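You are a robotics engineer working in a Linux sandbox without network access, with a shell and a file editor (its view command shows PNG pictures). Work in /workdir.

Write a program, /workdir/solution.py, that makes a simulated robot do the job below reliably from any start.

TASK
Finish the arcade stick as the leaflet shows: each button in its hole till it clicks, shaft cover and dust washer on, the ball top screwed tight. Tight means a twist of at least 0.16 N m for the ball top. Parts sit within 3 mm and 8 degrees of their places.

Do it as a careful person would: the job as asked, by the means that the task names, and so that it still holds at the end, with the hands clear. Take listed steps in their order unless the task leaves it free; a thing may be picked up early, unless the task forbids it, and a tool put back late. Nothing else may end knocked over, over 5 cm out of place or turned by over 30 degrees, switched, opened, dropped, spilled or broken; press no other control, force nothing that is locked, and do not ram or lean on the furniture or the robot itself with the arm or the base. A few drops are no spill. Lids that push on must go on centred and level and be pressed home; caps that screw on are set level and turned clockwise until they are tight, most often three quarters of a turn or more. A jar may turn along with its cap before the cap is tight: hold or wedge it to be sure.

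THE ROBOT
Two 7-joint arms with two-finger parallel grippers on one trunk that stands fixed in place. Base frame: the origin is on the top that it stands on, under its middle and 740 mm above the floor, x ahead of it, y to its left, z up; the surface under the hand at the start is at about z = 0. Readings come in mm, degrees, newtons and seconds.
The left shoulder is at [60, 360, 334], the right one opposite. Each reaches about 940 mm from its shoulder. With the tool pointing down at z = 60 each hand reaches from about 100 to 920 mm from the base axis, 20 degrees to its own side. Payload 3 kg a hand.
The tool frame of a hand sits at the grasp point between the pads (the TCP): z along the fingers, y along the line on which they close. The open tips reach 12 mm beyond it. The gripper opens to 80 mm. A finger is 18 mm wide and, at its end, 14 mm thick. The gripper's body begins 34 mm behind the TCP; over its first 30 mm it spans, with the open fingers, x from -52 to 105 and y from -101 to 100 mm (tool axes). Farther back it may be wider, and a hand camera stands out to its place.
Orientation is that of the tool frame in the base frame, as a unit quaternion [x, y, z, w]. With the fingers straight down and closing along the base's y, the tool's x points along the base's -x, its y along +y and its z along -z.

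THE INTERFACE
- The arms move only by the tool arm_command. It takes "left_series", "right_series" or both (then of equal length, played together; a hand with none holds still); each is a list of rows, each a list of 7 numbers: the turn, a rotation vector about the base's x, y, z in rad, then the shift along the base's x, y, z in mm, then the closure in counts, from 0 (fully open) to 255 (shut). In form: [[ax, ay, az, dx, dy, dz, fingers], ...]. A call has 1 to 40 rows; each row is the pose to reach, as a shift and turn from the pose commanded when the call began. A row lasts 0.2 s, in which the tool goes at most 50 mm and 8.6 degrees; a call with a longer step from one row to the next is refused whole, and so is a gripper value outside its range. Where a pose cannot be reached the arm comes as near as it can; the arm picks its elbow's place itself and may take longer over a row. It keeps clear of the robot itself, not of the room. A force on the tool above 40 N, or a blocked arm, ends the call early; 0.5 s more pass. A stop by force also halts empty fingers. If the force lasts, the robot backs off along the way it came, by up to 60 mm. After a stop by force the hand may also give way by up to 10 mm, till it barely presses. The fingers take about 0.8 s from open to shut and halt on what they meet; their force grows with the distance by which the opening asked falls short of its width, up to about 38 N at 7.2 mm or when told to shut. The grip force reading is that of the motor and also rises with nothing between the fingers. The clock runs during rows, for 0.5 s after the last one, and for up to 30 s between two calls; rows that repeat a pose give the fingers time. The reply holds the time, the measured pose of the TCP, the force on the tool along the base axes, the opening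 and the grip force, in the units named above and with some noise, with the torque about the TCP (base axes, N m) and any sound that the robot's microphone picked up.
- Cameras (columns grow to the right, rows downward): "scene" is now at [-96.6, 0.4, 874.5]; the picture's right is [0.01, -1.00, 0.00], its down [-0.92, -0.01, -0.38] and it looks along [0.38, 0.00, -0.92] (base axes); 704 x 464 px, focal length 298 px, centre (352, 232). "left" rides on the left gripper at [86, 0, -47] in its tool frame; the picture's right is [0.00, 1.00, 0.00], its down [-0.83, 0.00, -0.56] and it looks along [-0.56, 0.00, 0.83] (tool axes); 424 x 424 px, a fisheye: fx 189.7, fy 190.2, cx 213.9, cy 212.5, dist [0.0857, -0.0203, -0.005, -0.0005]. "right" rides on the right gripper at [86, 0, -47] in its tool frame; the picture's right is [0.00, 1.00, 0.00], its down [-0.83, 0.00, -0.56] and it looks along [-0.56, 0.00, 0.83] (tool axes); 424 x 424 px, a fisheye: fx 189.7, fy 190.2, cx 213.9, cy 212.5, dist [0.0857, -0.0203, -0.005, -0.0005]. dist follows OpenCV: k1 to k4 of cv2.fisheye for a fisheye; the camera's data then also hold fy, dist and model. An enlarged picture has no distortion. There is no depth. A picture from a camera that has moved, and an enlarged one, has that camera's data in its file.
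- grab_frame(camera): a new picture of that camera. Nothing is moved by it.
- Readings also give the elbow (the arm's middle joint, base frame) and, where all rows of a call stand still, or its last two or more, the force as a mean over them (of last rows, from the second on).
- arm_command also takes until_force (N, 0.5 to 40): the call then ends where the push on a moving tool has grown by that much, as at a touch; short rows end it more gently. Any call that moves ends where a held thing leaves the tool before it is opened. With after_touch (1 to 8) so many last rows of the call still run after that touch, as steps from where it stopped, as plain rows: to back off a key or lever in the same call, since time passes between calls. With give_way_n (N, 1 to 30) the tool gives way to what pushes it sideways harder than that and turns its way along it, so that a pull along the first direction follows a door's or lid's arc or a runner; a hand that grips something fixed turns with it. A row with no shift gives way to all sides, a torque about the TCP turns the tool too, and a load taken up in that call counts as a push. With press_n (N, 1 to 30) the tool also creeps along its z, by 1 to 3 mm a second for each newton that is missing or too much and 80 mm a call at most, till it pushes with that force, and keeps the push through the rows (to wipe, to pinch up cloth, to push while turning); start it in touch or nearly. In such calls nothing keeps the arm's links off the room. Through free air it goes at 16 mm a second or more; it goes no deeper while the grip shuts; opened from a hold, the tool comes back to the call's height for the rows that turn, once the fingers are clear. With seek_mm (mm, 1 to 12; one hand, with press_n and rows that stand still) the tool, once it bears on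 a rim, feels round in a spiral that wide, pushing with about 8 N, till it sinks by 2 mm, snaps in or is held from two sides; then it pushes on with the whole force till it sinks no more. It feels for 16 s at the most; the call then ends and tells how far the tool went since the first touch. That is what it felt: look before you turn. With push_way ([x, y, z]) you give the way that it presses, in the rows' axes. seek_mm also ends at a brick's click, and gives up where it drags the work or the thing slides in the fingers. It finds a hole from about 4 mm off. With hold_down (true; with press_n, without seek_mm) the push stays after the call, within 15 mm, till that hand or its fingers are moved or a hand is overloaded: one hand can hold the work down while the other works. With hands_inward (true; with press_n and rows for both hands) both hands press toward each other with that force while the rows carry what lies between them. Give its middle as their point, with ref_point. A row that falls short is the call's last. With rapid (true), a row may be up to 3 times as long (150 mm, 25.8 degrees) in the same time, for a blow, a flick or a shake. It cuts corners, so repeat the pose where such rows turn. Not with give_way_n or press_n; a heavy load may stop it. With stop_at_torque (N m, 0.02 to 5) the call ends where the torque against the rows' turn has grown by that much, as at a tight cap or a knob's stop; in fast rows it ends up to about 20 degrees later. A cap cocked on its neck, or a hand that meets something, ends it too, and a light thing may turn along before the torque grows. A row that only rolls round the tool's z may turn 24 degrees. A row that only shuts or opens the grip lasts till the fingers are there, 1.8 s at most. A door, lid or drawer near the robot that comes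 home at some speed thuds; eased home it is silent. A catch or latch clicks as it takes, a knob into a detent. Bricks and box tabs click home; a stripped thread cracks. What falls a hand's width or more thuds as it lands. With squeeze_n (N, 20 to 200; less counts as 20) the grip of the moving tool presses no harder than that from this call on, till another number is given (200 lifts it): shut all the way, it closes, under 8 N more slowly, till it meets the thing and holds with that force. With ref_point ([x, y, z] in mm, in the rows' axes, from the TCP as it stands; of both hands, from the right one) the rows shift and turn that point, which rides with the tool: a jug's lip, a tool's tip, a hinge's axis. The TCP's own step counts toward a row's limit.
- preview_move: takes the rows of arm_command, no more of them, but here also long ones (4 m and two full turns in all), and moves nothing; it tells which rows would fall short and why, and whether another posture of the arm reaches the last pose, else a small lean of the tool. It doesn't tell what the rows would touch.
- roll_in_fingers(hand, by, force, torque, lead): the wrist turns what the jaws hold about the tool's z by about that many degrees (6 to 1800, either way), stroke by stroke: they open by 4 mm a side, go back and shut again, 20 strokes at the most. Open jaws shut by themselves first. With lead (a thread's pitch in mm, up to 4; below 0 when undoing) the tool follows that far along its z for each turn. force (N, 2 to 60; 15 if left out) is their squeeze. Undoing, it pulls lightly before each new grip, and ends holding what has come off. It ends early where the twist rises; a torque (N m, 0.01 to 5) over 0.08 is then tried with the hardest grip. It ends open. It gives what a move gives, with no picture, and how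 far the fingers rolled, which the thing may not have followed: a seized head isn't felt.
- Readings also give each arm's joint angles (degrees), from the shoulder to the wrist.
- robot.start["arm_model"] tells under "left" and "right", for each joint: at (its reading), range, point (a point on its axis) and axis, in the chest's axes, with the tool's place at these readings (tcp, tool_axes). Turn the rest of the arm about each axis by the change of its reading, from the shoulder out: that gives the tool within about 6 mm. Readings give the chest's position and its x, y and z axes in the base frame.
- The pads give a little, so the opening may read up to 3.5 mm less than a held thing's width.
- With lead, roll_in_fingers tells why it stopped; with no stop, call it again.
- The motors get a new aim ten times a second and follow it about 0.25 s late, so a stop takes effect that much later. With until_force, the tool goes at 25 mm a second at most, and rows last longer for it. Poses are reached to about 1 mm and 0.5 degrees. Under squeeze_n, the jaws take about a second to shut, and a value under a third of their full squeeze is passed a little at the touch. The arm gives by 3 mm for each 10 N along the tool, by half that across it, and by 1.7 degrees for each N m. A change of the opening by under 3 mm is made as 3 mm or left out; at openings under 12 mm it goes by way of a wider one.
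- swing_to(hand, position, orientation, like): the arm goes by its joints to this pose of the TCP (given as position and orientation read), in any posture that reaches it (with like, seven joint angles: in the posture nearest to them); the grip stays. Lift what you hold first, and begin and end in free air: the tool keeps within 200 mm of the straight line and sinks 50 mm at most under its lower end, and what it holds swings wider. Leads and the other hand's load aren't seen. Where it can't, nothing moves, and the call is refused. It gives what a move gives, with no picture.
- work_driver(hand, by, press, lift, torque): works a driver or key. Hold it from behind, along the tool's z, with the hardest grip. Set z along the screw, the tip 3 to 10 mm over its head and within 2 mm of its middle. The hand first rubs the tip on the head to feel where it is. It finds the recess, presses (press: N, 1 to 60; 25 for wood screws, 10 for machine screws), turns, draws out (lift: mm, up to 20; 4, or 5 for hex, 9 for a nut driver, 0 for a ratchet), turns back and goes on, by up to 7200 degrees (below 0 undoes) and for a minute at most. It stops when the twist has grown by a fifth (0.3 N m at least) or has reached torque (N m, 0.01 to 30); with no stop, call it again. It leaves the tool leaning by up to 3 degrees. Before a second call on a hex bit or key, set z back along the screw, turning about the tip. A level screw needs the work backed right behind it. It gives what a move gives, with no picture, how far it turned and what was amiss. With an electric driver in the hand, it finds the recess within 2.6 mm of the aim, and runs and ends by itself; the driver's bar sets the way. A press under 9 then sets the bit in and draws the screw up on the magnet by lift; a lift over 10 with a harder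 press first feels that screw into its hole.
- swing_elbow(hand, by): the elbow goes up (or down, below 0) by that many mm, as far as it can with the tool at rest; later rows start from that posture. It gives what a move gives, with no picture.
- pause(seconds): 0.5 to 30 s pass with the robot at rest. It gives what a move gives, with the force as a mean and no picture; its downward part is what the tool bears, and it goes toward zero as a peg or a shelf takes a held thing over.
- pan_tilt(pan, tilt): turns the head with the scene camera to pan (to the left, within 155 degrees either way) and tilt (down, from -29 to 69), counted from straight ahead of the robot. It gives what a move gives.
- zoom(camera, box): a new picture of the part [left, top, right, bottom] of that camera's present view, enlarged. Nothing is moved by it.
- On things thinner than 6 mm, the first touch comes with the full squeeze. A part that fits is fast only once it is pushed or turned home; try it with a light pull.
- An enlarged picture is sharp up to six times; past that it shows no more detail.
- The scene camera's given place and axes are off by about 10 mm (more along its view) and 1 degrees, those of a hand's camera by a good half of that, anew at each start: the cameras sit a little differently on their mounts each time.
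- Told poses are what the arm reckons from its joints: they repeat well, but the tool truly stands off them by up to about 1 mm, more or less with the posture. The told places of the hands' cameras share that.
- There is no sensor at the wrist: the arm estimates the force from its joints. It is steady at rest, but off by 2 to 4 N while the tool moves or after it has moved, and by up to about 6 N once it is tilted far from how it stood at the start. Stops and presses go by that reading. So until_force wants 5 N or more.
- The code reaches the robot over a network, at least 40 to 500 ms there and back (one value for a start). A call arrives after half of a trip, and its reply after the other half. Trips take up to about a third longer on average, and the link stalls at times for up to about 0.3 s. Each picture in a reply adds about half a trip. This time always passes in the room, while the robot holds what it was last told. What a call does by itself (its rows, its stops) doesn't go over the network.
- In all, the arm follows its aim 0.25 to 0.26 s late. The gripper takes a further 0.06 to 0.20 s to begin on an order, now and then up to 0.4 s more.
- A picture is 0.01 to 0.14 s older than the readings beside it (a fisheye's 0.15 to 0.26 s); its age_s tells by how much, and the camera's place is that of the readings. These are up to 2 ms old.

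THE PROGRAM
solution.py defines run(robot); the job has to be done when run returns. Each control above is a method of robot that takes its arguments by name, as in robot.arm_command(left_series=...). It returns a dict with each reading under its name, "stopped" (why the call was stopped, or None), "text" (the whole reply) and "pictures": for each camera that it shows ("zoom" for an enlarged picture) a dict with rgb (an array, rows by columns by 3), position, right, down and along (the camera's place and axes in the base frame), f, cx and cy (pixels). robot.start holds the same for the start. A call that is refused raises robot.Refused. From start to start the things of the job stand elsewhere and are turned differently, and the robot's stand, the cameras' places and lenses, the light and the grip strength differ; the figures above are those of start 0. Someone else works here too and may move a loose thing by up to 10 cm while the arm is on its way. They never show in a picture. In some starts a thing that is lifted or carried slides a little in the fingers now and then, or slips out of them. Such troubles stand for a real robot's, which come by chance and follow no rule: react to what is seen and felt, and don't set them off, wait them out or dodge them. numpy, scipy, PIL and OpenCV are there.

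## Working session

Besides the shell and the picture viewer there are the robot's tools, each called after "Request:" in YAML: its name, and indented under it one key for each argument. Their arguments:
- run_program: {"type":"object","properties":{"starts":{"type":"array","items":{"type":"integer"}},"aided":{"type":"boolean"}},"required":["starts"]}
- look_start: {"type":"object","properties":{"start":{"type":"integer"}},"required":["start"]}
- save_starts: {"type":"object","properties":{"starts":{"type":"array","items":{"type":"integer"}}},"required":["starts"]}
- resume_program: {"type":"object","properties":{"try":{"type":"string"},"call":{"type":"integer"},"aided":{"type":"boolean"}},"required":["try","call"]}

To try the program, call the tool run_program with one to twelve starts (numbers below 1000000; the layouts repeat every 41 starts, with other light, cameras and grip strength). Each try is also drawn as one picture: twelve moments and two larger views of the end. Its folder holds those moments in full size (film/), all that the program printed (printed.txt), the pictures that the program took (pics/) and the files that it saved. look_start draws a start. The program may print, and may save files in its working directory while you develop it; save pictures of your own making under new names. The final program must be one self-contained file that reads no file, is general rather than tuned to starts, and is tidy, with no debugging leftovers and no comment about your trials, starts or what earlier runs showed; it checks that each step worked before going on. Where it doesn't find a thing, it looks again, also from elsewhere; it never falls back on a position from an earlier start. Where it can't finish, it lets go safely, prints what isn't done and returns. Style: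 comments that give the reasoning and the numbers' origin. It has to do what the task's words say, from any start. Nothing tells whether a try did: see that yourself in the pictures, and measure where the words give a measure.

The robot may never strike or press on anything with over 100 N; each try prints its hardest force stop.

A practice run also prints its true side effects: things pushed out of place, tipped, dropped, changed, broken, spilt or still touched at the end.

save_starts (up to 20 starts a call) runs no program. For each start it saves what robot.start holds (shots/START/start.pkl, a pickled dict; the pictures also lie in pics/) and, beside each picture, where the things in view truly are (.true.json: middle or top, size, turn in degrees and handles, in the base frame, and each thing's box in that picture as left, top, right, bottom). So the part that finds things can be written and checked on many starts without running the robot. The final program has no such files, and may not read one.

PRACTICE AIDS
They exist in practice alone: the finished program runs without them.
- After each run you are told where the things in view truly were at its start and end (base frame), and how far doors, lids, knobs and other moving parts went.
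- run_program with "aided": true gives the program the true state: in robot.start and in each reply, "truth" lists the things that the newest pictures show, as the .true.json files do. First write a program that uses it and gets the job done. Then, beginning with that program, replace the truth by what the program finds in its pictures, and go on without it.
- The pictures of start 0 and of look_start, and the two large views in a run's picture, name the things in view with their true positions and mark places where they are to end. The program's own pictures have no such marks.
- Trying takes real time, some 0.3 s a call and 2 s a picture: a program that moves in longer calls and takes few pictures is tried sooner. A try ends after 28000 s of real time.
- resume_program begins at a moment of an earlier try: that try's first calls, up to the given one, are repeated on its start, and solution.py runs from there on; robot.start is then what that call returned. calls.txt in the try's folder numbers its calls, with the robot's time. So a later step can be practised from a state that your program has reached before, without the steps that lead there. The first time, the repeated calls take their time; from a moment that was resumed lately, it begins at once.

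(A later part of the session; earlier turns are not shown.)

View /workdir/pics/m0.png

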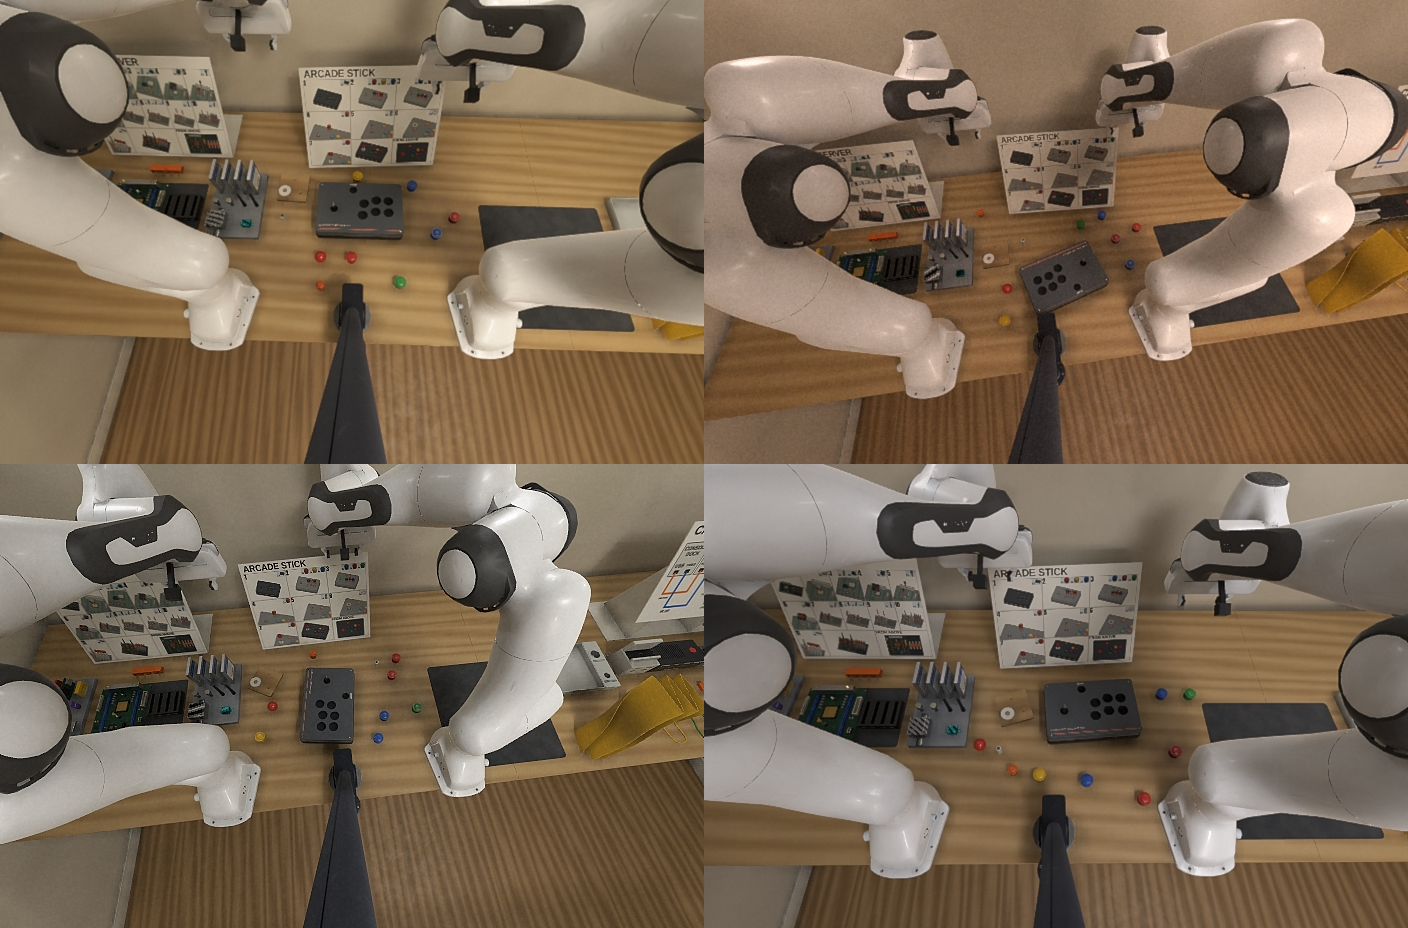

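```bash
cd /workdir; cat > solution.py <<'EOF'
import numpy as np, pickle
from PIL import Image
def proj(p,X):
    d=np.array(X,float)-p['position']
    return p['cx']+p['f']*(d@p['right'])/(d@p['along']), p['cy']+p['f']*(d@p['down'])/(d@p['along'])
def run(robot):
    s=robot.start
    p=s['pictures']['scene']
    for o in s['truth']:
        if o['name'] in('ball top','shaft cover','arcade stick leaflet'):
            u,v=proj(p,o['centre'])
            w=58 if 'leaf' not in o['name'] else 90
            robot.zoom(camera='scene',box=[u-w,v-w*.66,u+w,v+w*.66])
EOF
```

```text
(no output)
```

Request:
run_program:
  starts: [6,14,17,18]
  aided: true

```text
start 6: the program ran to its end; ended at 1 s after 3 calls; force stops 0; side effects: none; picture: runs/003_start6/film.png
truly, at the start (base frame, mm): arcade stick case middle [270.0, 35.0, 45.0], turned -90.0 degrees; shaft cover middle [404.0, 174.0, 14.0], turned -5.0 degrees; dust washer middle [297.0, 283.0, 23.0], turned -89.0 degrees; large blue button middle [270.0, -175.0, 14.0], turned -177.0 degrees; large yellow button middle [219.0, 243.0, 14.0], turned 73.0 degrees; large red button middle [175.0, -196.0, 14.0], turned 117.0 degrees; large green button middle [148.0, 4.0, 14.0], turned 158.0 degrees; large red button middle [250.0, -290.0, 14.0], turned 152.0 degrees; large blue button middle [403.0, 2.0, 14.0], turned -49.0 degrees; small orange button middle [187.0, 308.0, 14.0], turned 112.0 degrees; ball top middle [421.0, 214.0, 16.0], turned 160.0 degrees; hard drive middle [358.0, 443.0, 54.0], turned -90.0 degrees; hard drive middle [358.0, 481.0, 54.0], turned -90.0 degrees; hard drive middle [358.0, 405.0, 54.0], turned -90.0 degrees; arcade stick leaflet middle [545.0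, 42.0, 133.0], turned -89.0 degrees; hard drive middle [358.0, 367.0, 54.0], turned -90.0 degrees
truly, at the end (base frame, mm): arcade stick case middle [270.0, 35.0, 45.0], turned -90.0 degrees; shaft cover middle [404.0, 174.0, 14.0], turned -5.0 degrees; dust washer middle [297.0, 283.0, 23.0], turned -89.0 degrees; large blue button middle [270.0, -175.0, 14.0], turned -177.0 degrees; large yellow button middle [219.0, 243.0, 14.0], turned 73.0 degrees; large red button middle [175.0, -196.0, 14.0], turned 117.0 degrees; large green button middle [148.0, 4.0, 14.0], turned 158.0 degrees; large red button middle [250.0, -290.0, 14.0], turned 152.0 degrees; large blue button middle [403.0, 2.0, 14.0], turned -49.0 degrees; small orange button middle [187.0, 308.0, 14.0], turned 112.0 degrees; ball top middle [421.0, 214.0, 16.0], turned 160.0 degrees; hard drive middle [358.0, 443.0, 54.0], turned -90.0 degrees; hard drive middle [358.0, 481.0, 54.0], turned -90.0 degrees; hard drive middle [358.0, 405.0, 54.0], turned -90.0 degrees; arcade stick leaflet middle [545.0, 42.0, 133.0], turned -89.0 degrees; hard drive middle [358.0, 367.0, 54.0], turned -90.0 degrees

start 14: the program ran to its end; ended at 0 s after 3 calls; force stops 0; side effects: none; picture: runs/003_start14/film.png
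truly, at the start (base frame, mm): arcade stick case middle [320.0, 35.0, 45.0], turned -90.0 degrees; shaft cover middle [193.0, 62.0, 14.0], turned -161.0 degrees; dust washer middle [343.0, 272.0, 23.0], turned -90.0 degrees; large blue button middle [448.0, 57.0, 14.0], turned -15.0 degrees; large yellow button middle [278.0, 234.0, 14.0], turned 110.0 degrees; large red button middle [442.0, -200.0, 14.0], turned 4.0 degrees; large green button middle [305.0, -202.0, 14.0], turned 117.0 degrees; large red button middle [121.0, -174.0, 14.0], turned -126.0 degrees; large blue button middle [130.0, -41.0, 14.0], turned -30.0 degrees; small orange button middle [462.0, 300.0, 14.0], turned -64.0 degrees; ball top middle [380.0, 184.0, 16.0], turned 0.0 degrees; hard drive middle [408.0, 443.0, 54.0], turned -90.0 degrees; hard drive middle [408.0, 405.0, 54.0], turned -90.0 degrees; hard drive middle [408.0, 481.0, 54.0], turned -90.0 degrees; hard drive middle [408.0, 367.0, 54.0], turned -90.0 degrees; arcade stick leaflet middle [584.0, 49.0, 133.0], turned -90.0 degrees
truly, at the end (base frame, mm): arcade stick case middle [320.0, 35.0, 45.0], turned -90.0 degrees; shaft cover middle [193.0, 62.0, 14.0], turned -161.0 degrees; dust washer middle [343.0, 272.0, 23.0], turned -90.0 degrees; large blue button middle [448.0, 57.0, 14.0], turned -15.0 degrees; large yellow button middle [278.0, 234.0, 14.0], turned 110.0 degrees; large red button middle [442.0, -200.0, 14.0], turned 4.0 degrees; large green button middle [305.0, -202.0, 14.0], turned 117.0 degrees; large red button middle [121.0, -174.0, 14.0], turned -126.0 degrees; large blue button middle [130.0, -41.0, 14.0], turned -30.0 degrees; small orange button middle [462.0, 300.0, 14.0], turned -64.0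 degrees; ball top middle [380.0, 184.0, 16.0], turned 0.0 degrees; hard drive middle [408.0, 443.0, 54.0], turned -90.0 degrees; hard drive middle [408.0, 405.0, 54.0], turned -90.0 degrees; hard drive middle [408.0, 481.0, 54.0], turned -90.0 degrees; hard drive middle [408.0, 367.0, 54.0], turned -90.0 degrees; arcade stick leaflet middle [584.0, 49.0, 133.0], turned -90.0 degrees

start 17: the program ran to its end; ended at 1 s after 3 calls; force stops 0; side effects: none; picture: runs/003_start17/film.png
truly, at the start (base frame, mm): arcade stick case middle [270.0, -15.0, 45.0], turned -90.0 degrees; shaft cover middle [361.0, 271.0, 6.0], turned 19.0 degrees; dust washer middle [335.0, 224.0, 23.0], turned -77.0 degrees; large blue button middle [83.0, -165.0, 14.0], turned -116.0 degrees; large yellow button middle [242.0, 215.0, 14.0], turned -164.0 degrees; large red button middle [304.0, -315.0, 14.0], turned -24.0 degrees; large green button middle [414.0, -153.0, 14.0], turned 92.0 degrees; large red button middle [391.0, -213.0, 14.0], turned -100.0 degrees; large blue button middle [376.0, -358.0, 14.0], turned 57.0 degrees; small orange button middle [150.0, -209.0, 14.0], turned 161.0 degrees; ball top middle [414.0, 26.0, 16.0], turned -50.0 degrees; arcade stick leaflet middle [562.0, -10.0, 133.0], turned -90.0 degrees; hard drive middle [358.0, 317.0, 54.0], turned -90.0 degrees; hard drive middle [358.0, 355.0, 54.0], turned -90.0 degrees; hard drive middle [358.0, 393.0, 54.0], turned -90.0 degrees; peg board middle [361.0, 208.0, 13.0], turned -77.0 degrees
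truly, at the end (base frame, mm): arcade stick case middle [270.0, -15.0, 45.0], turned -90.0 degrees; shaft cover middle [361.0, 271.0, 6.0], turned 19.0 degrees; dust washer middle [335.0, 224.0, 23.0], turned -77.0 degrees; large blue button middle [83.0, -165.0, 14.0], turned -116.0 degrees; large yellow button middle [242.0, 215.0, 14.0], turned -164.0 degrees; large red button middle [304.0, -315.0, 14.0], turned -24.0 degrees; large green button middle [414.0, -153.0, 14.0], turned 92.0 degrees; large red button middle [391.0, -213.0, 14.0], turned -100.0 degrees; large blue button middle [376.0, -358.0, 14.0], turned 57.0 degrees; small orange button middle [150.0, -209.0, 14.0], turned 161.0 degrees; ball top middle [414.0, 26.0, 16.0], turned -50.0 degrees; arcade stick leaflet middle [562.0, -10.0, 133.0], turned -90.0 degrees; hard drive middle [358.0, 317.0, 54.0], turned -90.0 degrees; hard drive middle [358.0, 355.0, 54.0], turned -90.0 degrees; hard drive middle [358.0, 393.0, 54.0], turned -90.0 degrees; peg board middle [361.0, 208.0, 13.0], turned -77.0 degrees

start 18: the program ran to its end; ended at 0 s after 2 calls; force stops 0; side effects: none; picture: runs/003_start18/film.png
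truly, at the start (base frame, mm): arcade stick case middle [271.0, -80.0, 45.0], turned -91.0 degrees; dust washer middle [268.0, 170.0, 23.0], turned -77.0 degrees; large blue button middle [263.0, -271.0, 14.0], turned 106.0 degrees; large yellow button middle [158.0, 128.0, 14.0], turned -124.0 degrees; large red button middle [101.0, -26.0, 14.0], turned 72.0 degrees; large green button middle [50.0, -183.0, 14.0], turned -165.0 degrees; large red button middle [349.0, -279.0, 14.0], turned 102.0 degrees; large blue button middle [131.0, -180.0, 14.0], turned -144.0 degrees; small orange button middle [389.0, 98.0, 14.0], turned -110.0 degrees; ball top middle [396.0, 240.0, 15.0], turned 145.0 degrees; arcade stick leaflet middle [526.0, -65.0, 133.0], turned -92.0 degrees; hard drive middle [358.0, 317.0, 54.0], turned -90.0 degrees; hard drive middle [358.0, 355.0, 54.0], turned -90.0 degrees; hard drive middle [358.0, 393.0, 54.0], turned -90.0 degrees; peg board middle [295.0, 153.0, 13.0], turned -77.0 degrees; antenna middle [284.0, 311.0, 47.0], turned -90.0 degrees
truly, at the end (base frame, mm): arcade stick case middle [271.0, -80.0, 45.0], turned -91.0 degrees; dust washer middle [268.0, 170.0, 23.0], turned -77.0 degrees; large blue button middle [263.0, -271.0, 14.0], turned 106.0 degrees; large yellow button middle [158.0, 128.0, 14.0], turned -124.0 degrees; large red button middle [101.0, -26.0, 14.0], turned 72.0 degrees; large green button middle [50.0, -183.0, 14.0], turned -165.0 degrees; large red button middle [349.0, -279.0, 14.0], turned 102.0 degrees; large blue button middle [131.0, -180.0, 14.0], turned -144.0 degrees; small orange button middle [389.0, 98.0, 14.0], turned -110.0 degrees; ball top middle [396.0, 240.0, 15.0], turned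 145.0 degrees; arcade stick leaflet middle [526.0, -65.0, 133.0], turned -92.0 degrees; hard drive middle [358.0, 317.0, 54.0], turned -90.0 degrees; hard drive middle [358.0, 355.0, 54.0], turned -90.0 degrees; hard drive middle [358.0, 393.0, 54.0], turned -90.0 degrees; peg board middle [295.0, 153.0, 13.0], turned -77.0 degrees; antenna middle [284.0, 311.0, 47.0], turned -90.0 degrees
```

```bash
cd /workdir; ls runs; mkdir -p tools; cat > tools/mont.py <<'EOF'
import sys
from PIL import Image, ImageDraw
def mont(files,out,cols=2,w=None):
    ims=[Image.open(f).convert('RGB') for f in files]
    if w: ims=[i.resize((w,int(i.height*w/i.width)),Image.LANCZOS) for i in ims]
    W=max(i.width for i in ims);H=max(i.height for i in ims)
    rows=(len(ims)+cols-1)//cols
    m=Image.new('RGB',(W*cols,H*rows))
    for k,i in enumerate(ims):
        m.paste(i,(W*(k%cols),H*(k//cols)))
        p=files[k].split('/')
        ImageDraw.Draw(m).text((W*(k%cols)+3,H*(k//cols)+3),(p[-3]+'/' if len(p)>2 else '')+p[-1],fill=(255,255,0))
    m.save(out)
if __name__=='__main__':
    mont(sys.argv[4:],sys.argv[1],int(sys.argv[2]),int(sys.argv[3]) or None)
EOF
python3 tools/mont.py pics/a.png 3 560 runs/003*/pics/00[1-9]_zoom.png
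```

```text
001_start0
003_start14
003_start17
003_start18
003_start6
```

View /workdir/pics/a.png

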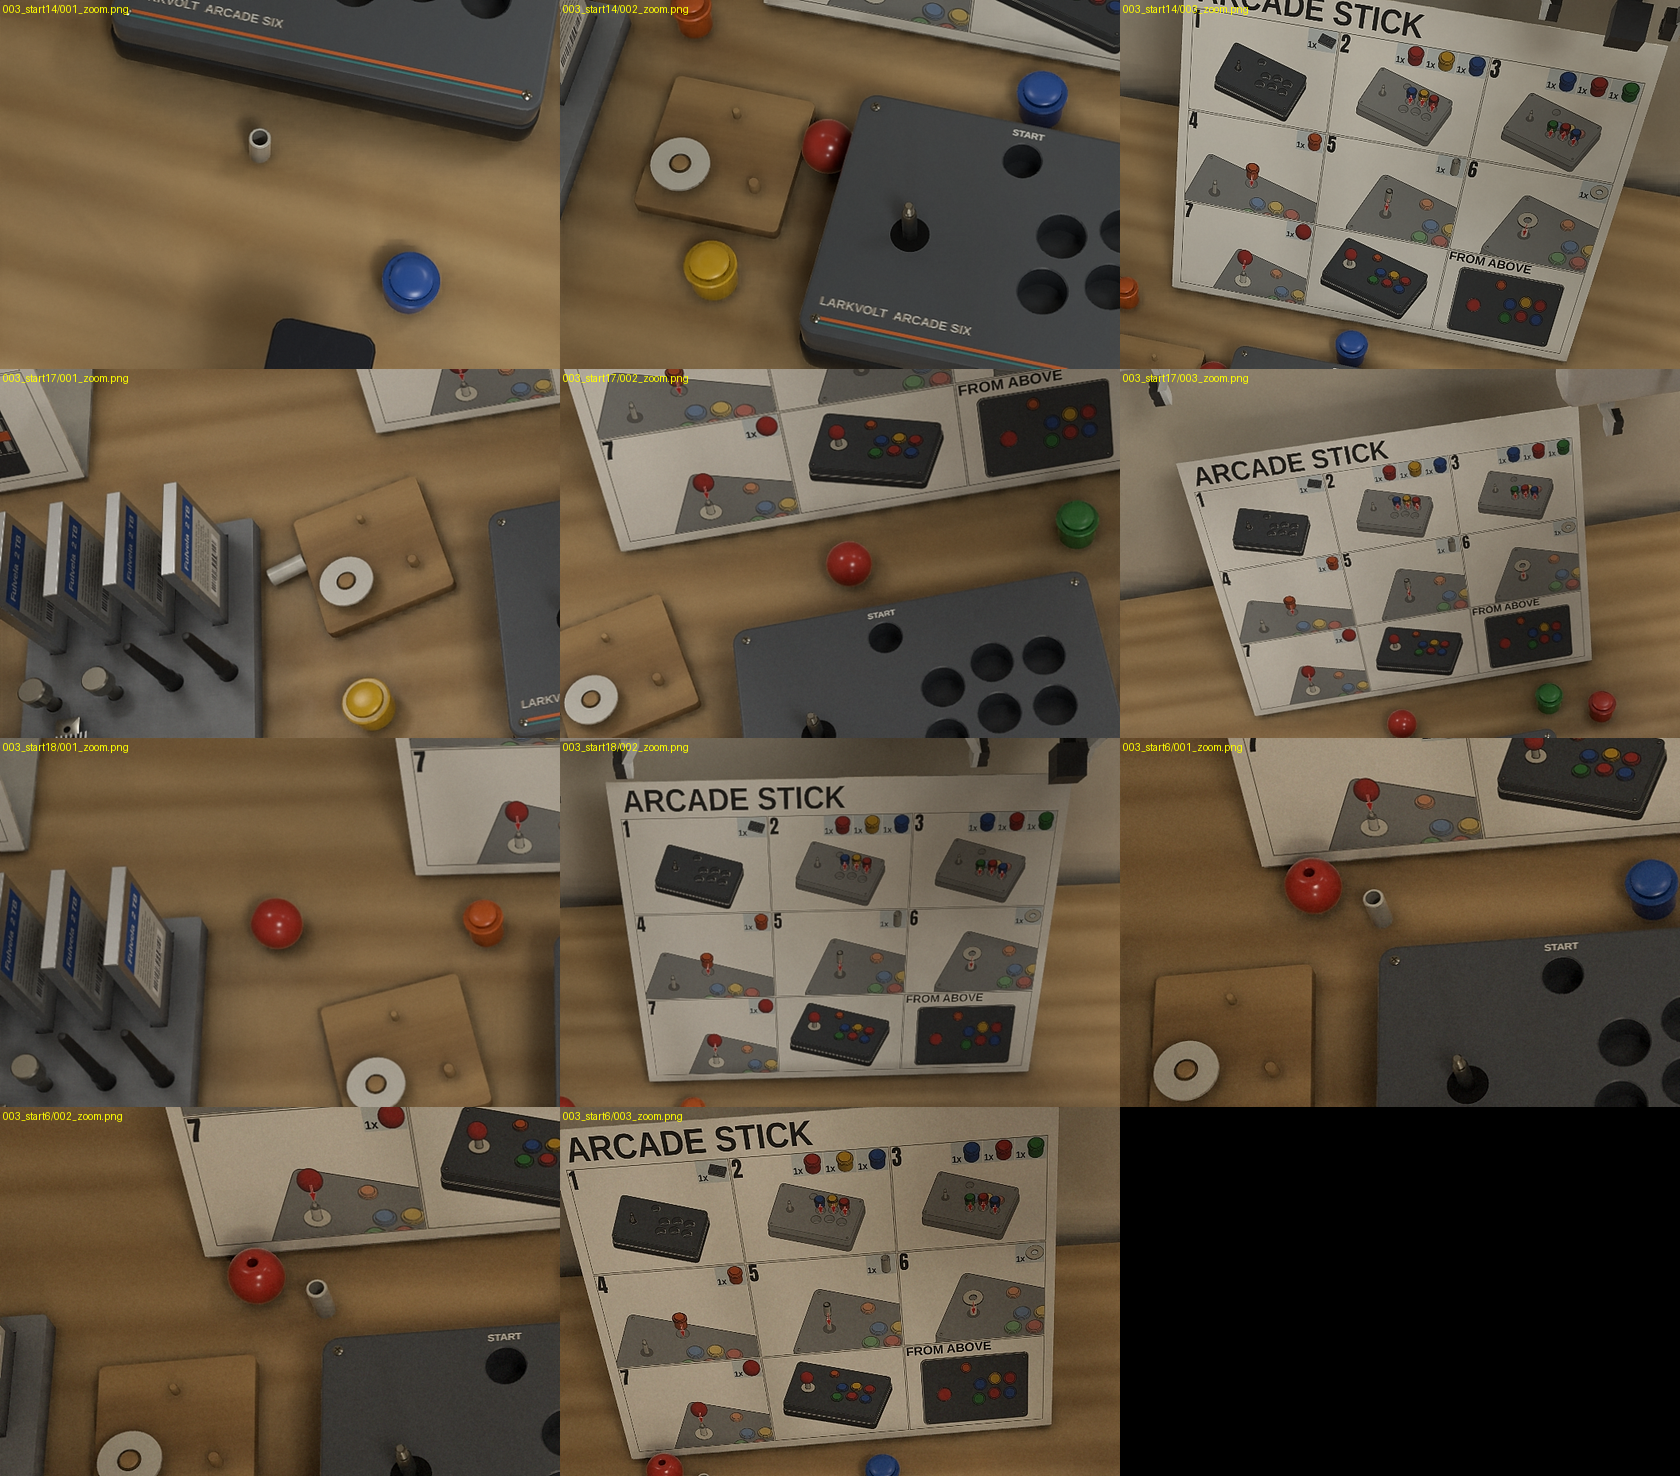

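```bash
cd /workdir; mkdir -p dev; cat > dev/base.py <<'EOF'
import numpy as np, pickle, time
from scipy.spatial.transform import Rotation as Rot
np.set_printoptions(precision=2,suppress=True,linewidth=200)
def down(yaw=0,pitch=0,roll=0):
    return Rot.from_euler('z',yaw,degrees=True).as_matrix()@np.diag([-1.,1,-1])@Rot.from_euler('yx',[pitch,roll],degrees=True).as_matrix()
class Arm:
    def __init__(s,robot,side):
        s.r=robot;s.side=side;s.g=0;s.take(robot.start)
        if s.w<78: s.g=255
    def take(s,r):
        s.last=r
        s.p=np.array(r[s.side+'_position']);s.R=Rot.from_quat(r[s.side+'_orientation']).as_matrix();s.w=r[s.side+'_gripper_width'];s.f=np.array(r[s.side+'_force']);s.q=np.array(r[s.side+'_joint angles'])
        return r
    def rows(s,p,R,step=40,ang=8):
        d=np.array(p,float)-s.p; rv=Rot.from_matrix(R@s.R.T).as_rotvec()
        n=int(max(1,np.ceil(np.linalg.norm(d)/step),np.ceil(np.degrees(np.linalg.norm(rv))/ang)))
        return [list(rv*k/n)+list(d*k/n)+[s.g] for k in range(1,n+1)]
    def cmd(s,rows,**kw):
        return s.take(s.r.arm_command(**{s.side+'_series':[[float(x) for x in r] for r in rows]},**kw))
    def go(s,p,R=None,step=40,hold=0,**kw):
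        R=s.R if R is None else R
        rows=s.rows(p,R,step); rows+= [rows[-1]]*hold
        r=s.cmd(rows,**kw)
        print(s.side,'go',np.array(p),'->',s.p,'err',s.p-np.array(p),round(np.degrees(Rot.from_matrix(R@s.R.T).magnitude()),2),'f',s.f,'w',s.w,r['stopped'],'t',r['time_s'])
        return r
    def grip(s,width,**kw):
        s.g=int(round(255*(1-width/80)))
        r=s.cmd([[0,0,0,0,0,0,s.g]],**kw)
        print(s.side,'grip',width,'->',s.w,r[s.side+'_finger_force'],s.f)
        return r
def proj(p,X):
    d=np.array(X,float)-p['position']
    x,y,z=d@p['right'],d@p['down'],d@p['along']
    if p.get('model')=='fisheye':
        r=np.hypot(x,y);t=np.arctan2(r,z);k=p['dist']
        td=t*(1+k[0]*t**2+k[1]*t**4+k[2]*t**6+k[3]*t**8)
        return p['cx']+p['f']*td*x/r,p['cy']+p['fy']*td*y/r
    return p['cx']+p['f']*x/z, p['cy']+p['f']*y/z
def truth(r,name): return [o for o in r['truth'] if name in o['name']]
EOF
cat dev/base.py > solution.py; cat >> solution.py <<'EOF'
def run(robot):
    L=Arm(robot,'left');R=Arm(robot,'right')
    t=time.time()
    r=R.go([320,-30,220],down(0));print(r['text'],list(r.keys()),list(r['pictures']),time.time()-t)
    r=R.go([320,-30,220],down(0))
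    r=robot.grab_frame(camera='right');print(r['text'],list(r.keys()))
    print({k:v for k,v in r['pictures']['right'].items() if k!='rgb'})
    r=robot.zoom(camera='right',box=[100,20,324,244]);print(r['text'],list(r.keys()))
    print({k:v for k,v in r['pictures']['zoom'].items() if k!='rgb'})
    r=robot.zoom(camera='right',box=[170,80,250,160])
    print({k:v for k,v in r['pictures']['zoom'].items() if k!='rgb'})
    r=robot.preview_move(right_series=[[0,0,0,-250,0,-150,0],[0,0,0,-240,-200,-190,0]]);print(r)
    r=robot.preview_move(right_series=[[0,0,0,0,0,-50,0]]);print(r)
    R.grip(0)
    R.go([270,-30,110],down(0))
    r=R.go([270,-30,30],down(0),step=5,until_force=6);print(r['text'])
    r=robot.pause(seconds=1);print(r['text'])
    R.go([270,-30,120],down(0))
    R.go([300,-150,300],down(0))
    r=robot.zoom(camera='right',box=[100,200,324,424])
EOF
```

```text
(no output)
```

Request:
run_program:
  starts: [0]

```text
start 0: the program ran to its end; ended at 14 s after 14 calls; force stops 1, the hardest at 40 N; side effects: none; picture: runs/004_start0/film.png
truly, at the start (base frame, mm): arcade stick case middle [320.0, -15.0, 45.0], turned -90.0 degrees; shaft cover middle [296.0, 224.0, 14.0], turned -127.0 degrees; dust washer middle [387.0, 227.0, 23.0], turned -93.0 degrees; large blue button middle [421.0, -183.0, 14.0], turned 77.0 degrees; large yellow button middle [450.0, -5.0, 14.0], turned -53.0 degrees; large red button middle [310.0, -309.0, 14.0], turned 80.0 degrees; large green button middle [100.0, -134.0, 14.0], turned -18.0 degrees; large red button middle [170.0, 7.0, 14.0], turned 39.0 degrees; large blue button middle [254.0, -249.0, 14.0], turned 54.0 degrees; small orange button middle [84.0, 91.0, 14.0], turned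 175.0 degrees; ball top middle [170.0, 98.0, 16.0], turned 23.0 degrees; arcade stick leaflet middle [597.0, -45.0, 133.0], turned -87.0 degrees; hard drive middle [408.0, 317.0, 54.0], turned -90.0 degrees; hard drive middle [408.0, 355.0, 54.0], turned -90.0 degrees; hard drive middle [408.0, 393.0, 54.0], turned -90.0 degrees; hard drive middle [408.0, 431.0, 54.0], turned -90.0 degrees
truly, at the end (base frame, mm): arcade stick case middle [320.0, -15.0, 45.0], turned -90.0 degrees; shaft cover middle [296.0, 224.0, 14.0], turned -127.0 degrees; dust washer middle [387.0, 227.0, 23.0], turned -93.0 degrees; large blue button middle [421.0, -183.0, 14.0], turned 77.0 degrees; large yellow button middle [450.0, -5.0, 14.0], turned -53.0 degrees; large red button middle [310.0, -309.0, 14.0], turned 80.0 degrees; large green button middle [100.0, -134.0, 14.0], turned -18.0 degrees; large red button middle [170.0, 7.0, 14.0], turned 39.0 degrees; large blue button middle [254.0, -249.0, 14.0], turned 54.0 degrees; small orange button middle [84.0, 91.0, 14.0], turned 175.0 degrees; ball top middle [170.0, 98.0, 16.0], turned 23.0 degrees; hard drive middle [408.0, 317.0, 54.0], turned -90.0 degrees; hard drive middle [408.0, 355.0, 54.0], turned -90.0 degrees; arcade stick leaflet middle [597.0, -45.0, 133.0], turned -87.0 degrees; hard drive middle [408.0, 393.0, 54.0], turned -90.0 degrees; hard drive middle [408.0, 431.0, 54.0], turned -90.0 degrees
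 row is in reach': '', 'pictures': {}}
right grip 0 -> 0.0 29.9 [-2.  -0.7  1. ]
right go [270 -30 110] -> [269.9 -29.9 110.5] err [-0.1  0.1  0.5] 0.11 f [-2.9 -2.1  0.7] w 0.0 None t 6.4
right go [270 -30  30] -> [270.1 -30.5  64.6] err [ 0.1 -0.5 34.6] 0.0 f [-0.6  2.  -1.1] w 0.0 stopped in row 12 (right hand): the force on the tool passed its limit at 40 N (the readings are from after the stop); the commanded pose is now the measured one t 9.2
time_s: 9.2
left_position: [611.0, 262.3, 351.3]
left_orientation: [0.0, 1.0, 0.0, 0.0]
left_force: [-0.2, -0.1, -0.1]
left_ft_torque: [-0.02, -0.06, -0.01]
left_gripper_width: 80.1
left_finger_force: 0.1
left_joint angles: [4.8, 1.2, 5.3, 114.1, -0.1, 64.7, 10.1]
left_elbow: [148.0, 344.9, 648.0]
right_position: [270.1, -30.5, 64.6]
right_orientation: [0.0, 1.0, 0.0, 0.0]
right_force: [-0.6, 2.0, -1.1]
right_ft_torque: [-0.06, -0.05, 0.02]
right_gripper_width: 0.0
right_finger_force: 0.1
right_joint angles: [26.2, 12.5, 25.9, 156.0, -23.4, 13.9, 74.4]
right_elbow: [170.1, -264.9, 626.1]
right joints allow a turn about the tool's z of: [110.0, -310.0]
chest position: [-0.0, -0.0, 333.8]
chest axes: [[1.0, 0.0, 0.0], [0.0, 1.0, 0.0], [0.0, 0.0, 1.0]]
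head pan, tilt: [0.4, 67.5]
stops so far: 1, the hardest at 40 N
stopped in row 12 (right hand): the force on the tool passed its limit at 40 N (the readings are from after the stop); the commanded pose is now the measured one
time_s: 10.8
left_position: [611.0, 262.2, 351.3]
left_orientation: [0.0, 1.0, 0.0, 0.0]
left_force: [-0.2, -0.3, -0.1]
left_mean force: [-0.17, -0.2, -0.12]
left_ft_torque: [0.01, -0.06, -0.01]
left_gripper_width: 80.1
left_finger_force: 0.1
left_joint angles: [4.8, 1.2, 5.3, 114.1, -0.1, 64.7, 10.2]
left_elbow: [148.0, 344.9, 648.0]
right_position: [270.0, -30.6, 64.5]
right_orientation: [0.0, 1.0, 0.0, 0.0]
right_force: [-0.6, 2.0, -1.1]
right_mean force: [-0.62, 2.04, -1.18]
right_ft_torque: [-0.08, -0.08, 0.03]
right_gripper_width: 0.0
right_finger_force: 0.1
right_joint angles: [26.2, 12.5, 25.9, 156.0, -23.5, 13.8, 74.5]
right_elbow: [170.9, -265.2, 626.0]
chest position: [-0.0, -0.0, 333.8]
chest axes: [[1.0, 0.0, 0.0], [0.0, 1.0, 0.0], [0.0, 0.0, 1.0]]
head pan, tilt: [0.4, 67.5]
stops so far: 1, the hardest at 40 N
right go [270 -30 120] -> [270.  -29.9 119.6] err [ 0.   0.1 -0.4] 0.0 f [-3.2 -0.5 -1.3] w 0.0 None t 11.8
right go [ 300 -150  300] -> [ 299.9 -150.1  300.2] err [-0.1 -0.1  0.2] 0.26 f [-1.6  0.5  0. ] w 0.0 None t 13.5
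```

```bash
cd /workdir; grep -v -E '^(left_|chest|head|right_)' runs/004_start0/printed.txt | cut -c1-1500 | head -40; ls runs/004_start0/pics; python3 tools/mont.py pics/a.png 3 0 runs/004_start0/pics/00[1-9]*.png
```

```text
right go [320 -30 220] -> [319.4 -29.8 220. ] err [-0.6  0.2  0. ] 0.11 f [-1.2 -0.6 -1.7] w 80.1 None t 2.3
time_s: 2.3
right joints allow a turn about the tool's z of: [110.0, -260.0]
right go [320 -30 220] -> [320.7 -29.7 220.1] err [0.7 0.3 0.1] 0.0 f [-2.4  0.6 -0.7] w 80.1 None t 3.1
taken ['stopped', 'text', 'taken', 'pictures']
{'position': array([234.9, -30. , 267.6]), 'right': array([0., 1., 0.]), 'down': array([ 0.83, -0.  ,  0.56]), 'along': array([ 0.56, -0.  , -0.83]), 'f': 189.7, 'cx': 213.9, 'cy': 212.5, 'fy': 190.2, 'dist': array([ 0.09, -0.02, -0.01, -0.  ]), 'model': 'fisheye', 'age_s': 0.173}
1.13 times; it has an f, cx and cy of its own ['stopped', 'text', '1.13 times; it has an f, cx and cy of its own', 'pictures']
{'position': array([234.9, -30. , 267.6]), 'right': array([0., 1., 0.]), 'down': array([ 0.83, -0.  ,  0.56]), 'along': array([ 0.56, -0.  , -0.83]), 'f': 213.5, 'cx': 216.9, 'cy': 375.2, 'age_s': 0.192}
{'position': array([234.9, -30. , 267.6]), 'right': array([0., 1., 0.]), 'down': array([ 0.83, -0.  ,  0.56]), 'along': array([ 0.56, -0.  , -0.83]), 'f': 799.5, 'cx': 231.7, 'cy': 649.0, 'age_s': 0.189}
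{'stopped': None, 'text': "right hand would fall short: row 1, 2 (row 1: the arm would meet the robot's body; short by 38.0 mm and 0.0 degrees; no clear posture reaches the last pose from here)", 'right hand would fall short': "row 1, 2 (row 1: the arm would meet the robot's body; short by 38.0 mm and 0.0 degrees; no clear posture reaches the last pose from here)", 'pictures': {}}
{'stopped': None, 'text': 'every row is in reach', 'every row is in reach': '', 'pictures': {}}
right grip 0 -> 0.0 29.9 [-2.  -0.7  1. ]
right go [270 -30 110] -> [269.9 -29.9 110.5] err [-0.1  0.1  0.5] 0.11 f [-2.9 -2.1  0.7] w 0.0 None t 6.4
right go [270 -30  30] -> [270.1 -30.5  64.6] err [ 0.1 -0.5 34.6] 0.0 f [-0.6  2.  -1.1] w 0.0 stopped in row 12 (right hand): the force on the tool passed its limit at 40 N (the readings are from after the stop); the commanded pose is now the measured one t 9.2
time_s: 9.2
right joints allow a turn about the tool's z of: [110.0, -310.0]
stops so far: 1, the hardest at 40 N
stopped in row 12 (right hand): the force on the tool passed its limit at 40 N (the readings are from after the stop); the commanded pose is now the measured one
time_s: 10.8
stops so far: 1, the hardest at 40 N
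right go [270 -30 120] -> [270.  -29.9 119.6] err [ 0.   0.1 -0.4] 0.0 f [-3.2 -0.5 -1.3] w 0.0 None t 11.8
right go [ 300 -150  300] -> [ 299.9 -150.1  300.2] err [-0.1 -0.1  0.2] 0.26 f [-1.6  0.5  0. ] w 0.0 None t 13.5
000_left.json
000_left.png
000_right.json
000_right.png
000_scene.json
000_scene.png
003_right.json
003_right.png
004_zoom.json
004_zoom.png
005_zoom.json
005_zoom.png
016_zoom.json
016_zoom.png
```

View /workdir/pics/a.png

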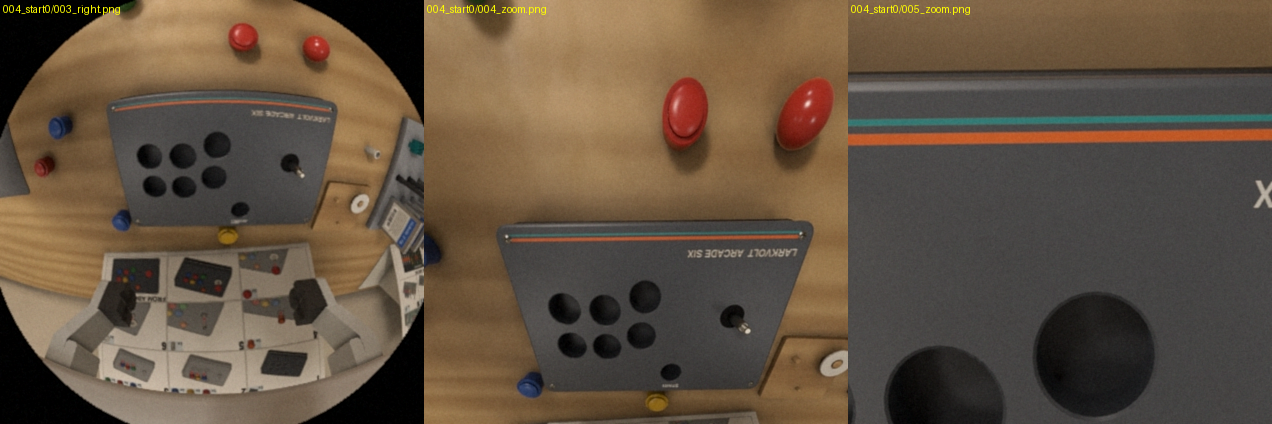

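```bash
cd /workdir; cat >> dev/base.py <<'EOF'
def cam_of(arm):
    R=arm.R
    return dict(position=arm.p+R@np.array([86,0,-47.]),right=R@np.array([0,1.,0]),down=R@np.array([-.8274,0,-.5616]),along=R@np.array([-.5616,0,.8274]),**{k:arm.r.start['pictures'][arm.side][k] for k in('f','fy','cx','cy','dist','model')})
def zoom_at(robot,name,cam,X,size):
    u,v=proj(cam,X); w=cam['f']*size/2/np.linalg.norm(np.array(X)-cam['position'])
    a=1 if name!='scene' else 704/464
    return robot.zoom(camera=name,box=[float(u-w*a),float(v-w),float(u+w*a),float(v+w)])['pictures']['zoom']
EOF
cat dev/base.py > solution.py; cat >> solution.py <<'EOF'
def run(robot):
    L=Arm(robot,'left');R=Arm(robot,'right')
    sc=robot.start['pictures']['scene']
    R.go([420,-300,340],down(0))
    L.go([330,100,350],down(0))
    # left gripper seen by the right camera, level, from -y
    R.go([330,-200,400],down(90,60))
    print(cam_of(R))
    for yaw in (0,-90,90):
        L.go([330,100,350],down(yaw/2))
        L.go([330,100,350],down(yaw))
        zoom_at(robot,'right',cam_of(R),L.p+[0,0,70],320)
        zoom_at(robot,'right',cam_of(R),L.p+[0,0,10],130)
        print(L.p,L.R,L.q)
    L.grip(0)
    zoom_at(robot,'right',cam_of(R),L.p+[0,0,10],130)
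    L.go([330,100,350],down(0))
    zoom_at(robot,'right',cam_of(R),L.p+[0,0,10],130)
    zoom_at(robot,'left',cam_of(L),L.p,100)
    L.grip(33)
    zoom_at(robot,'left',cam_of(L),L.p,100)
EOF
```

```text
(no output)
```

Request:
run_program:
  starts: [0]

```text
start 0: the program crashed; ended at 9 s after 6 calls; force stops 0; side effects: none; picture: runs/005_start0/film.png
truly, at the start (base frame, mm): arcade stick case middle [320.0, -15.0, 45.0], turned -90.0 degrees; shaft cover middle [296.0, 224.0, 14.0], turned -127.0 degrees; dust washer middle [387.0, 227.0, 23.0], turned -93.0 degrees; large blue button middle [421.0, -183.0, 14.0], turned 77.0 degrees; large yellow button middle [450.0, -5.0, 14.0], turned -53.0 degrees; large red button middle [310.0, -309.0, 14.0], turned 80.0 degrees; large green button middle [100.0, -134.0, 14.0], turned -18.0 degrees; large red button middle [170.0, 7.0, 14.0], turned 39.0 degrees; large blue button middle [254.0, -249.0, 14.0], turned 54.0 degrees; small orange button middle [84.0, 91.0, 14.0], turned 175.0 degrees; ball top middle [170.0, 98.0, 16.0], turned 23.0 degrees; arcade stick leaflet middle [597.0, -45.0, 133.0], turned -87.0 degrees; hard drive middle [408.0, 317.0, 54.0], turned -90.0 degrees; hard drive middle [408.0, 355.0, 54.0], turned -90.0 degrees; hard drive middle [408.0, 393.0, 54.0], turned -90.0 degrees; hard drive middle [408.0, 431.0, 54.0], turned -90.0 degrees
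truly, at the end (base frame, mm): arcade stick case middle [320.0, -15.0, 45.0], turned -90.0 degrees; shaft cover middle [296.0, 224.0, 14.0], turned -127.0 degrees; dust washer middle [387.0, 227.0, 23.0], turned -93.0 degrees; large blue button middle [421.0, -183.0, 14.0], turned 77.0 degrees; large yellow button middle [450.0, -5.0, 14.0], turned -53.0 degrees; large red button middle [310.0, -309.0, 14.0], turned 80.0 degrees; large green button middle [100.0, -134.0, 14.0], turned -18.0 degrees; large red button middle [170.0, 7.0, 14.0], turned 39.0 degrees; large blue button middle [254.0, -249.0, 14.0], turned 54.0 degrees; small orange button middle [84.0, 91.0, 14.0], turned 175.0 degrees; ball top middle [170.0, 98.0, 16.0], turned 23.0 degrees; peg board middle [408.0, 204.0, 13.0], turned -93.0 degrees; antenna middle [334.0, 311.0, 47.0], turned -90.0 degrees; hard drive middle [408.0, 317.0, 54.0], turned -90.0 degrees; antenna middle [334.0, 349.0, 47.0], turned -90.0 degrees; hard drive middle [408.0, 355.0, 54.0], turned -90.0 degrees
right go [ 420 -300  340] -> [ 419.2 -300.2  339.5] err [-0.8 -0.2 -0.5] 0.16 f [-3.1  0.8 -1.3] w 80.1 None t 1.2
left go [330 100 350] -> [329.5 100.  349.5] err [-0.5  0.  -0.5] 0.16 f [ 0.5 -0.6  2.1] w 80.1 None t 3.7
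right go [ 330 -200  400] -> [ 332.9 -202.7  399. ] err [ 2.9 -2.7 -1. ] 2.72 f [-1.7  0.4  0.8] w 80.1 None t 7.1
{'position': array([ 330.4 , -206.72,  496.89]), 'right': array([-1.  ,  0.04, -0.02]), 'down': array([ 0.04,  0.91, -0.42]), 'along': array([ 0.01, -0.42, -0.91]), 'f': 189.7, 'fy': 190.2, 'cx': 213.9, 'cy': 212.5, 'dist': array([ 0.09, -0.02, -0.01, -0.  ]), 'model': 'fisheye'}
left go [330 100 350] -> [330.  100.1 349.5] err [ 0.   0.1 -0.5] 0.0 f [ 0.4 -0.7  1.9] w 80.1 None t 7.9
left go [330 100 350] -> [330.  100.1 349.5] err [ 0.   0.1 -0.5] 0.0 f [ 0.3 -0.9  2. ] w 80.1 None t 8.7
Traceback (most recent call last):
  File "solution.py", line 58, in run
    zoom_at(robot,'right',cam_of(R),L.p+[0,0,70],320)
    ~~~~~~~^^^^^^^^^^^^^^^^^^^^^^^^^^^^^^^^^^^^^^^^^^
  File "solution.py", line 46, in zoom_at
    return robot.zoom(camera=name,box=[float(u-w*a),float(v-w),float(u+w*a),float(v+w)])['pictures']['zoom']
           ~~~~~~~~~~^^^^^^^^^^^^^^^^^^^^^^^^^^^^^^^^^^^^^^^^^^^^^^^^^^^^^^^^^^^^^^^^^^^
Refused: 601.788690284535 is not a number from 0 to 424
```

```bash
cd /workdir; d=$(ls -d runs/* | tail -1); python3 tools/mont.py pics/a.png 4 0 $d/pics/*zoom.png
```

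```text
Traceback (most recent call last):
  File "/workdir/tools/mont.py", line 15, in <module>
    mont(sys.argv[4:],sys.argv[1],int(sys.argv[2]),int(sys.argv[3]) or None)
    ~~~~^^^^^^^^^^^^^^^^^^^^^^^^^^^^^^^^^^^^^^^^^^^^^^^^^^^^^^^^^^^^^^^^^^^^
  File "/workdir/tools/mont.py", line 4, in mont
    ims=[Image.open(f).convert('RGB') for f in files]
         ~~~~~~~~~~^^^
FileNotFoundError: [Errno 2] No such file or directory: 'runs/005_start0/pics/*zoom.png'
```

View /workdir/pics/a.png

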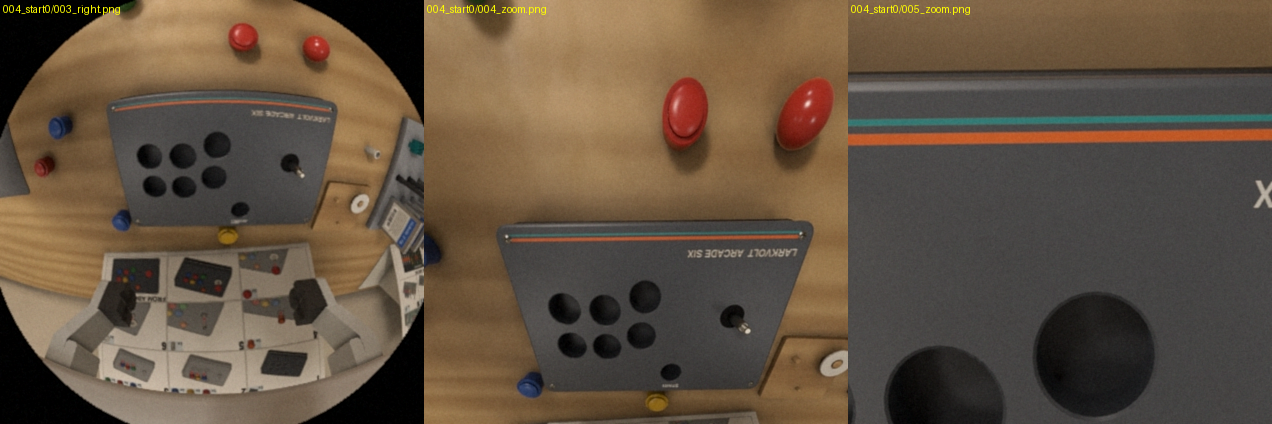

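```bash
cd /workdir; sed -i 's/down(90,60)/down(90,-50)/' solution.py; sed -i 's/R.go(\[330,-200,400\]/R.go([330,-140,370]/' solution.py; sed -i 's/box=\[float(u-w\*a),float(v-w),float(u+w\*a),float(v+w)\]/box=[float(x) for x in np.clip([u-w*a,v-w,u+w*a,v+w],0,[424]*4 if name!="scene" else [704,464]*2)]/' solution.py dev/base.py
```

```text
(no output)
```

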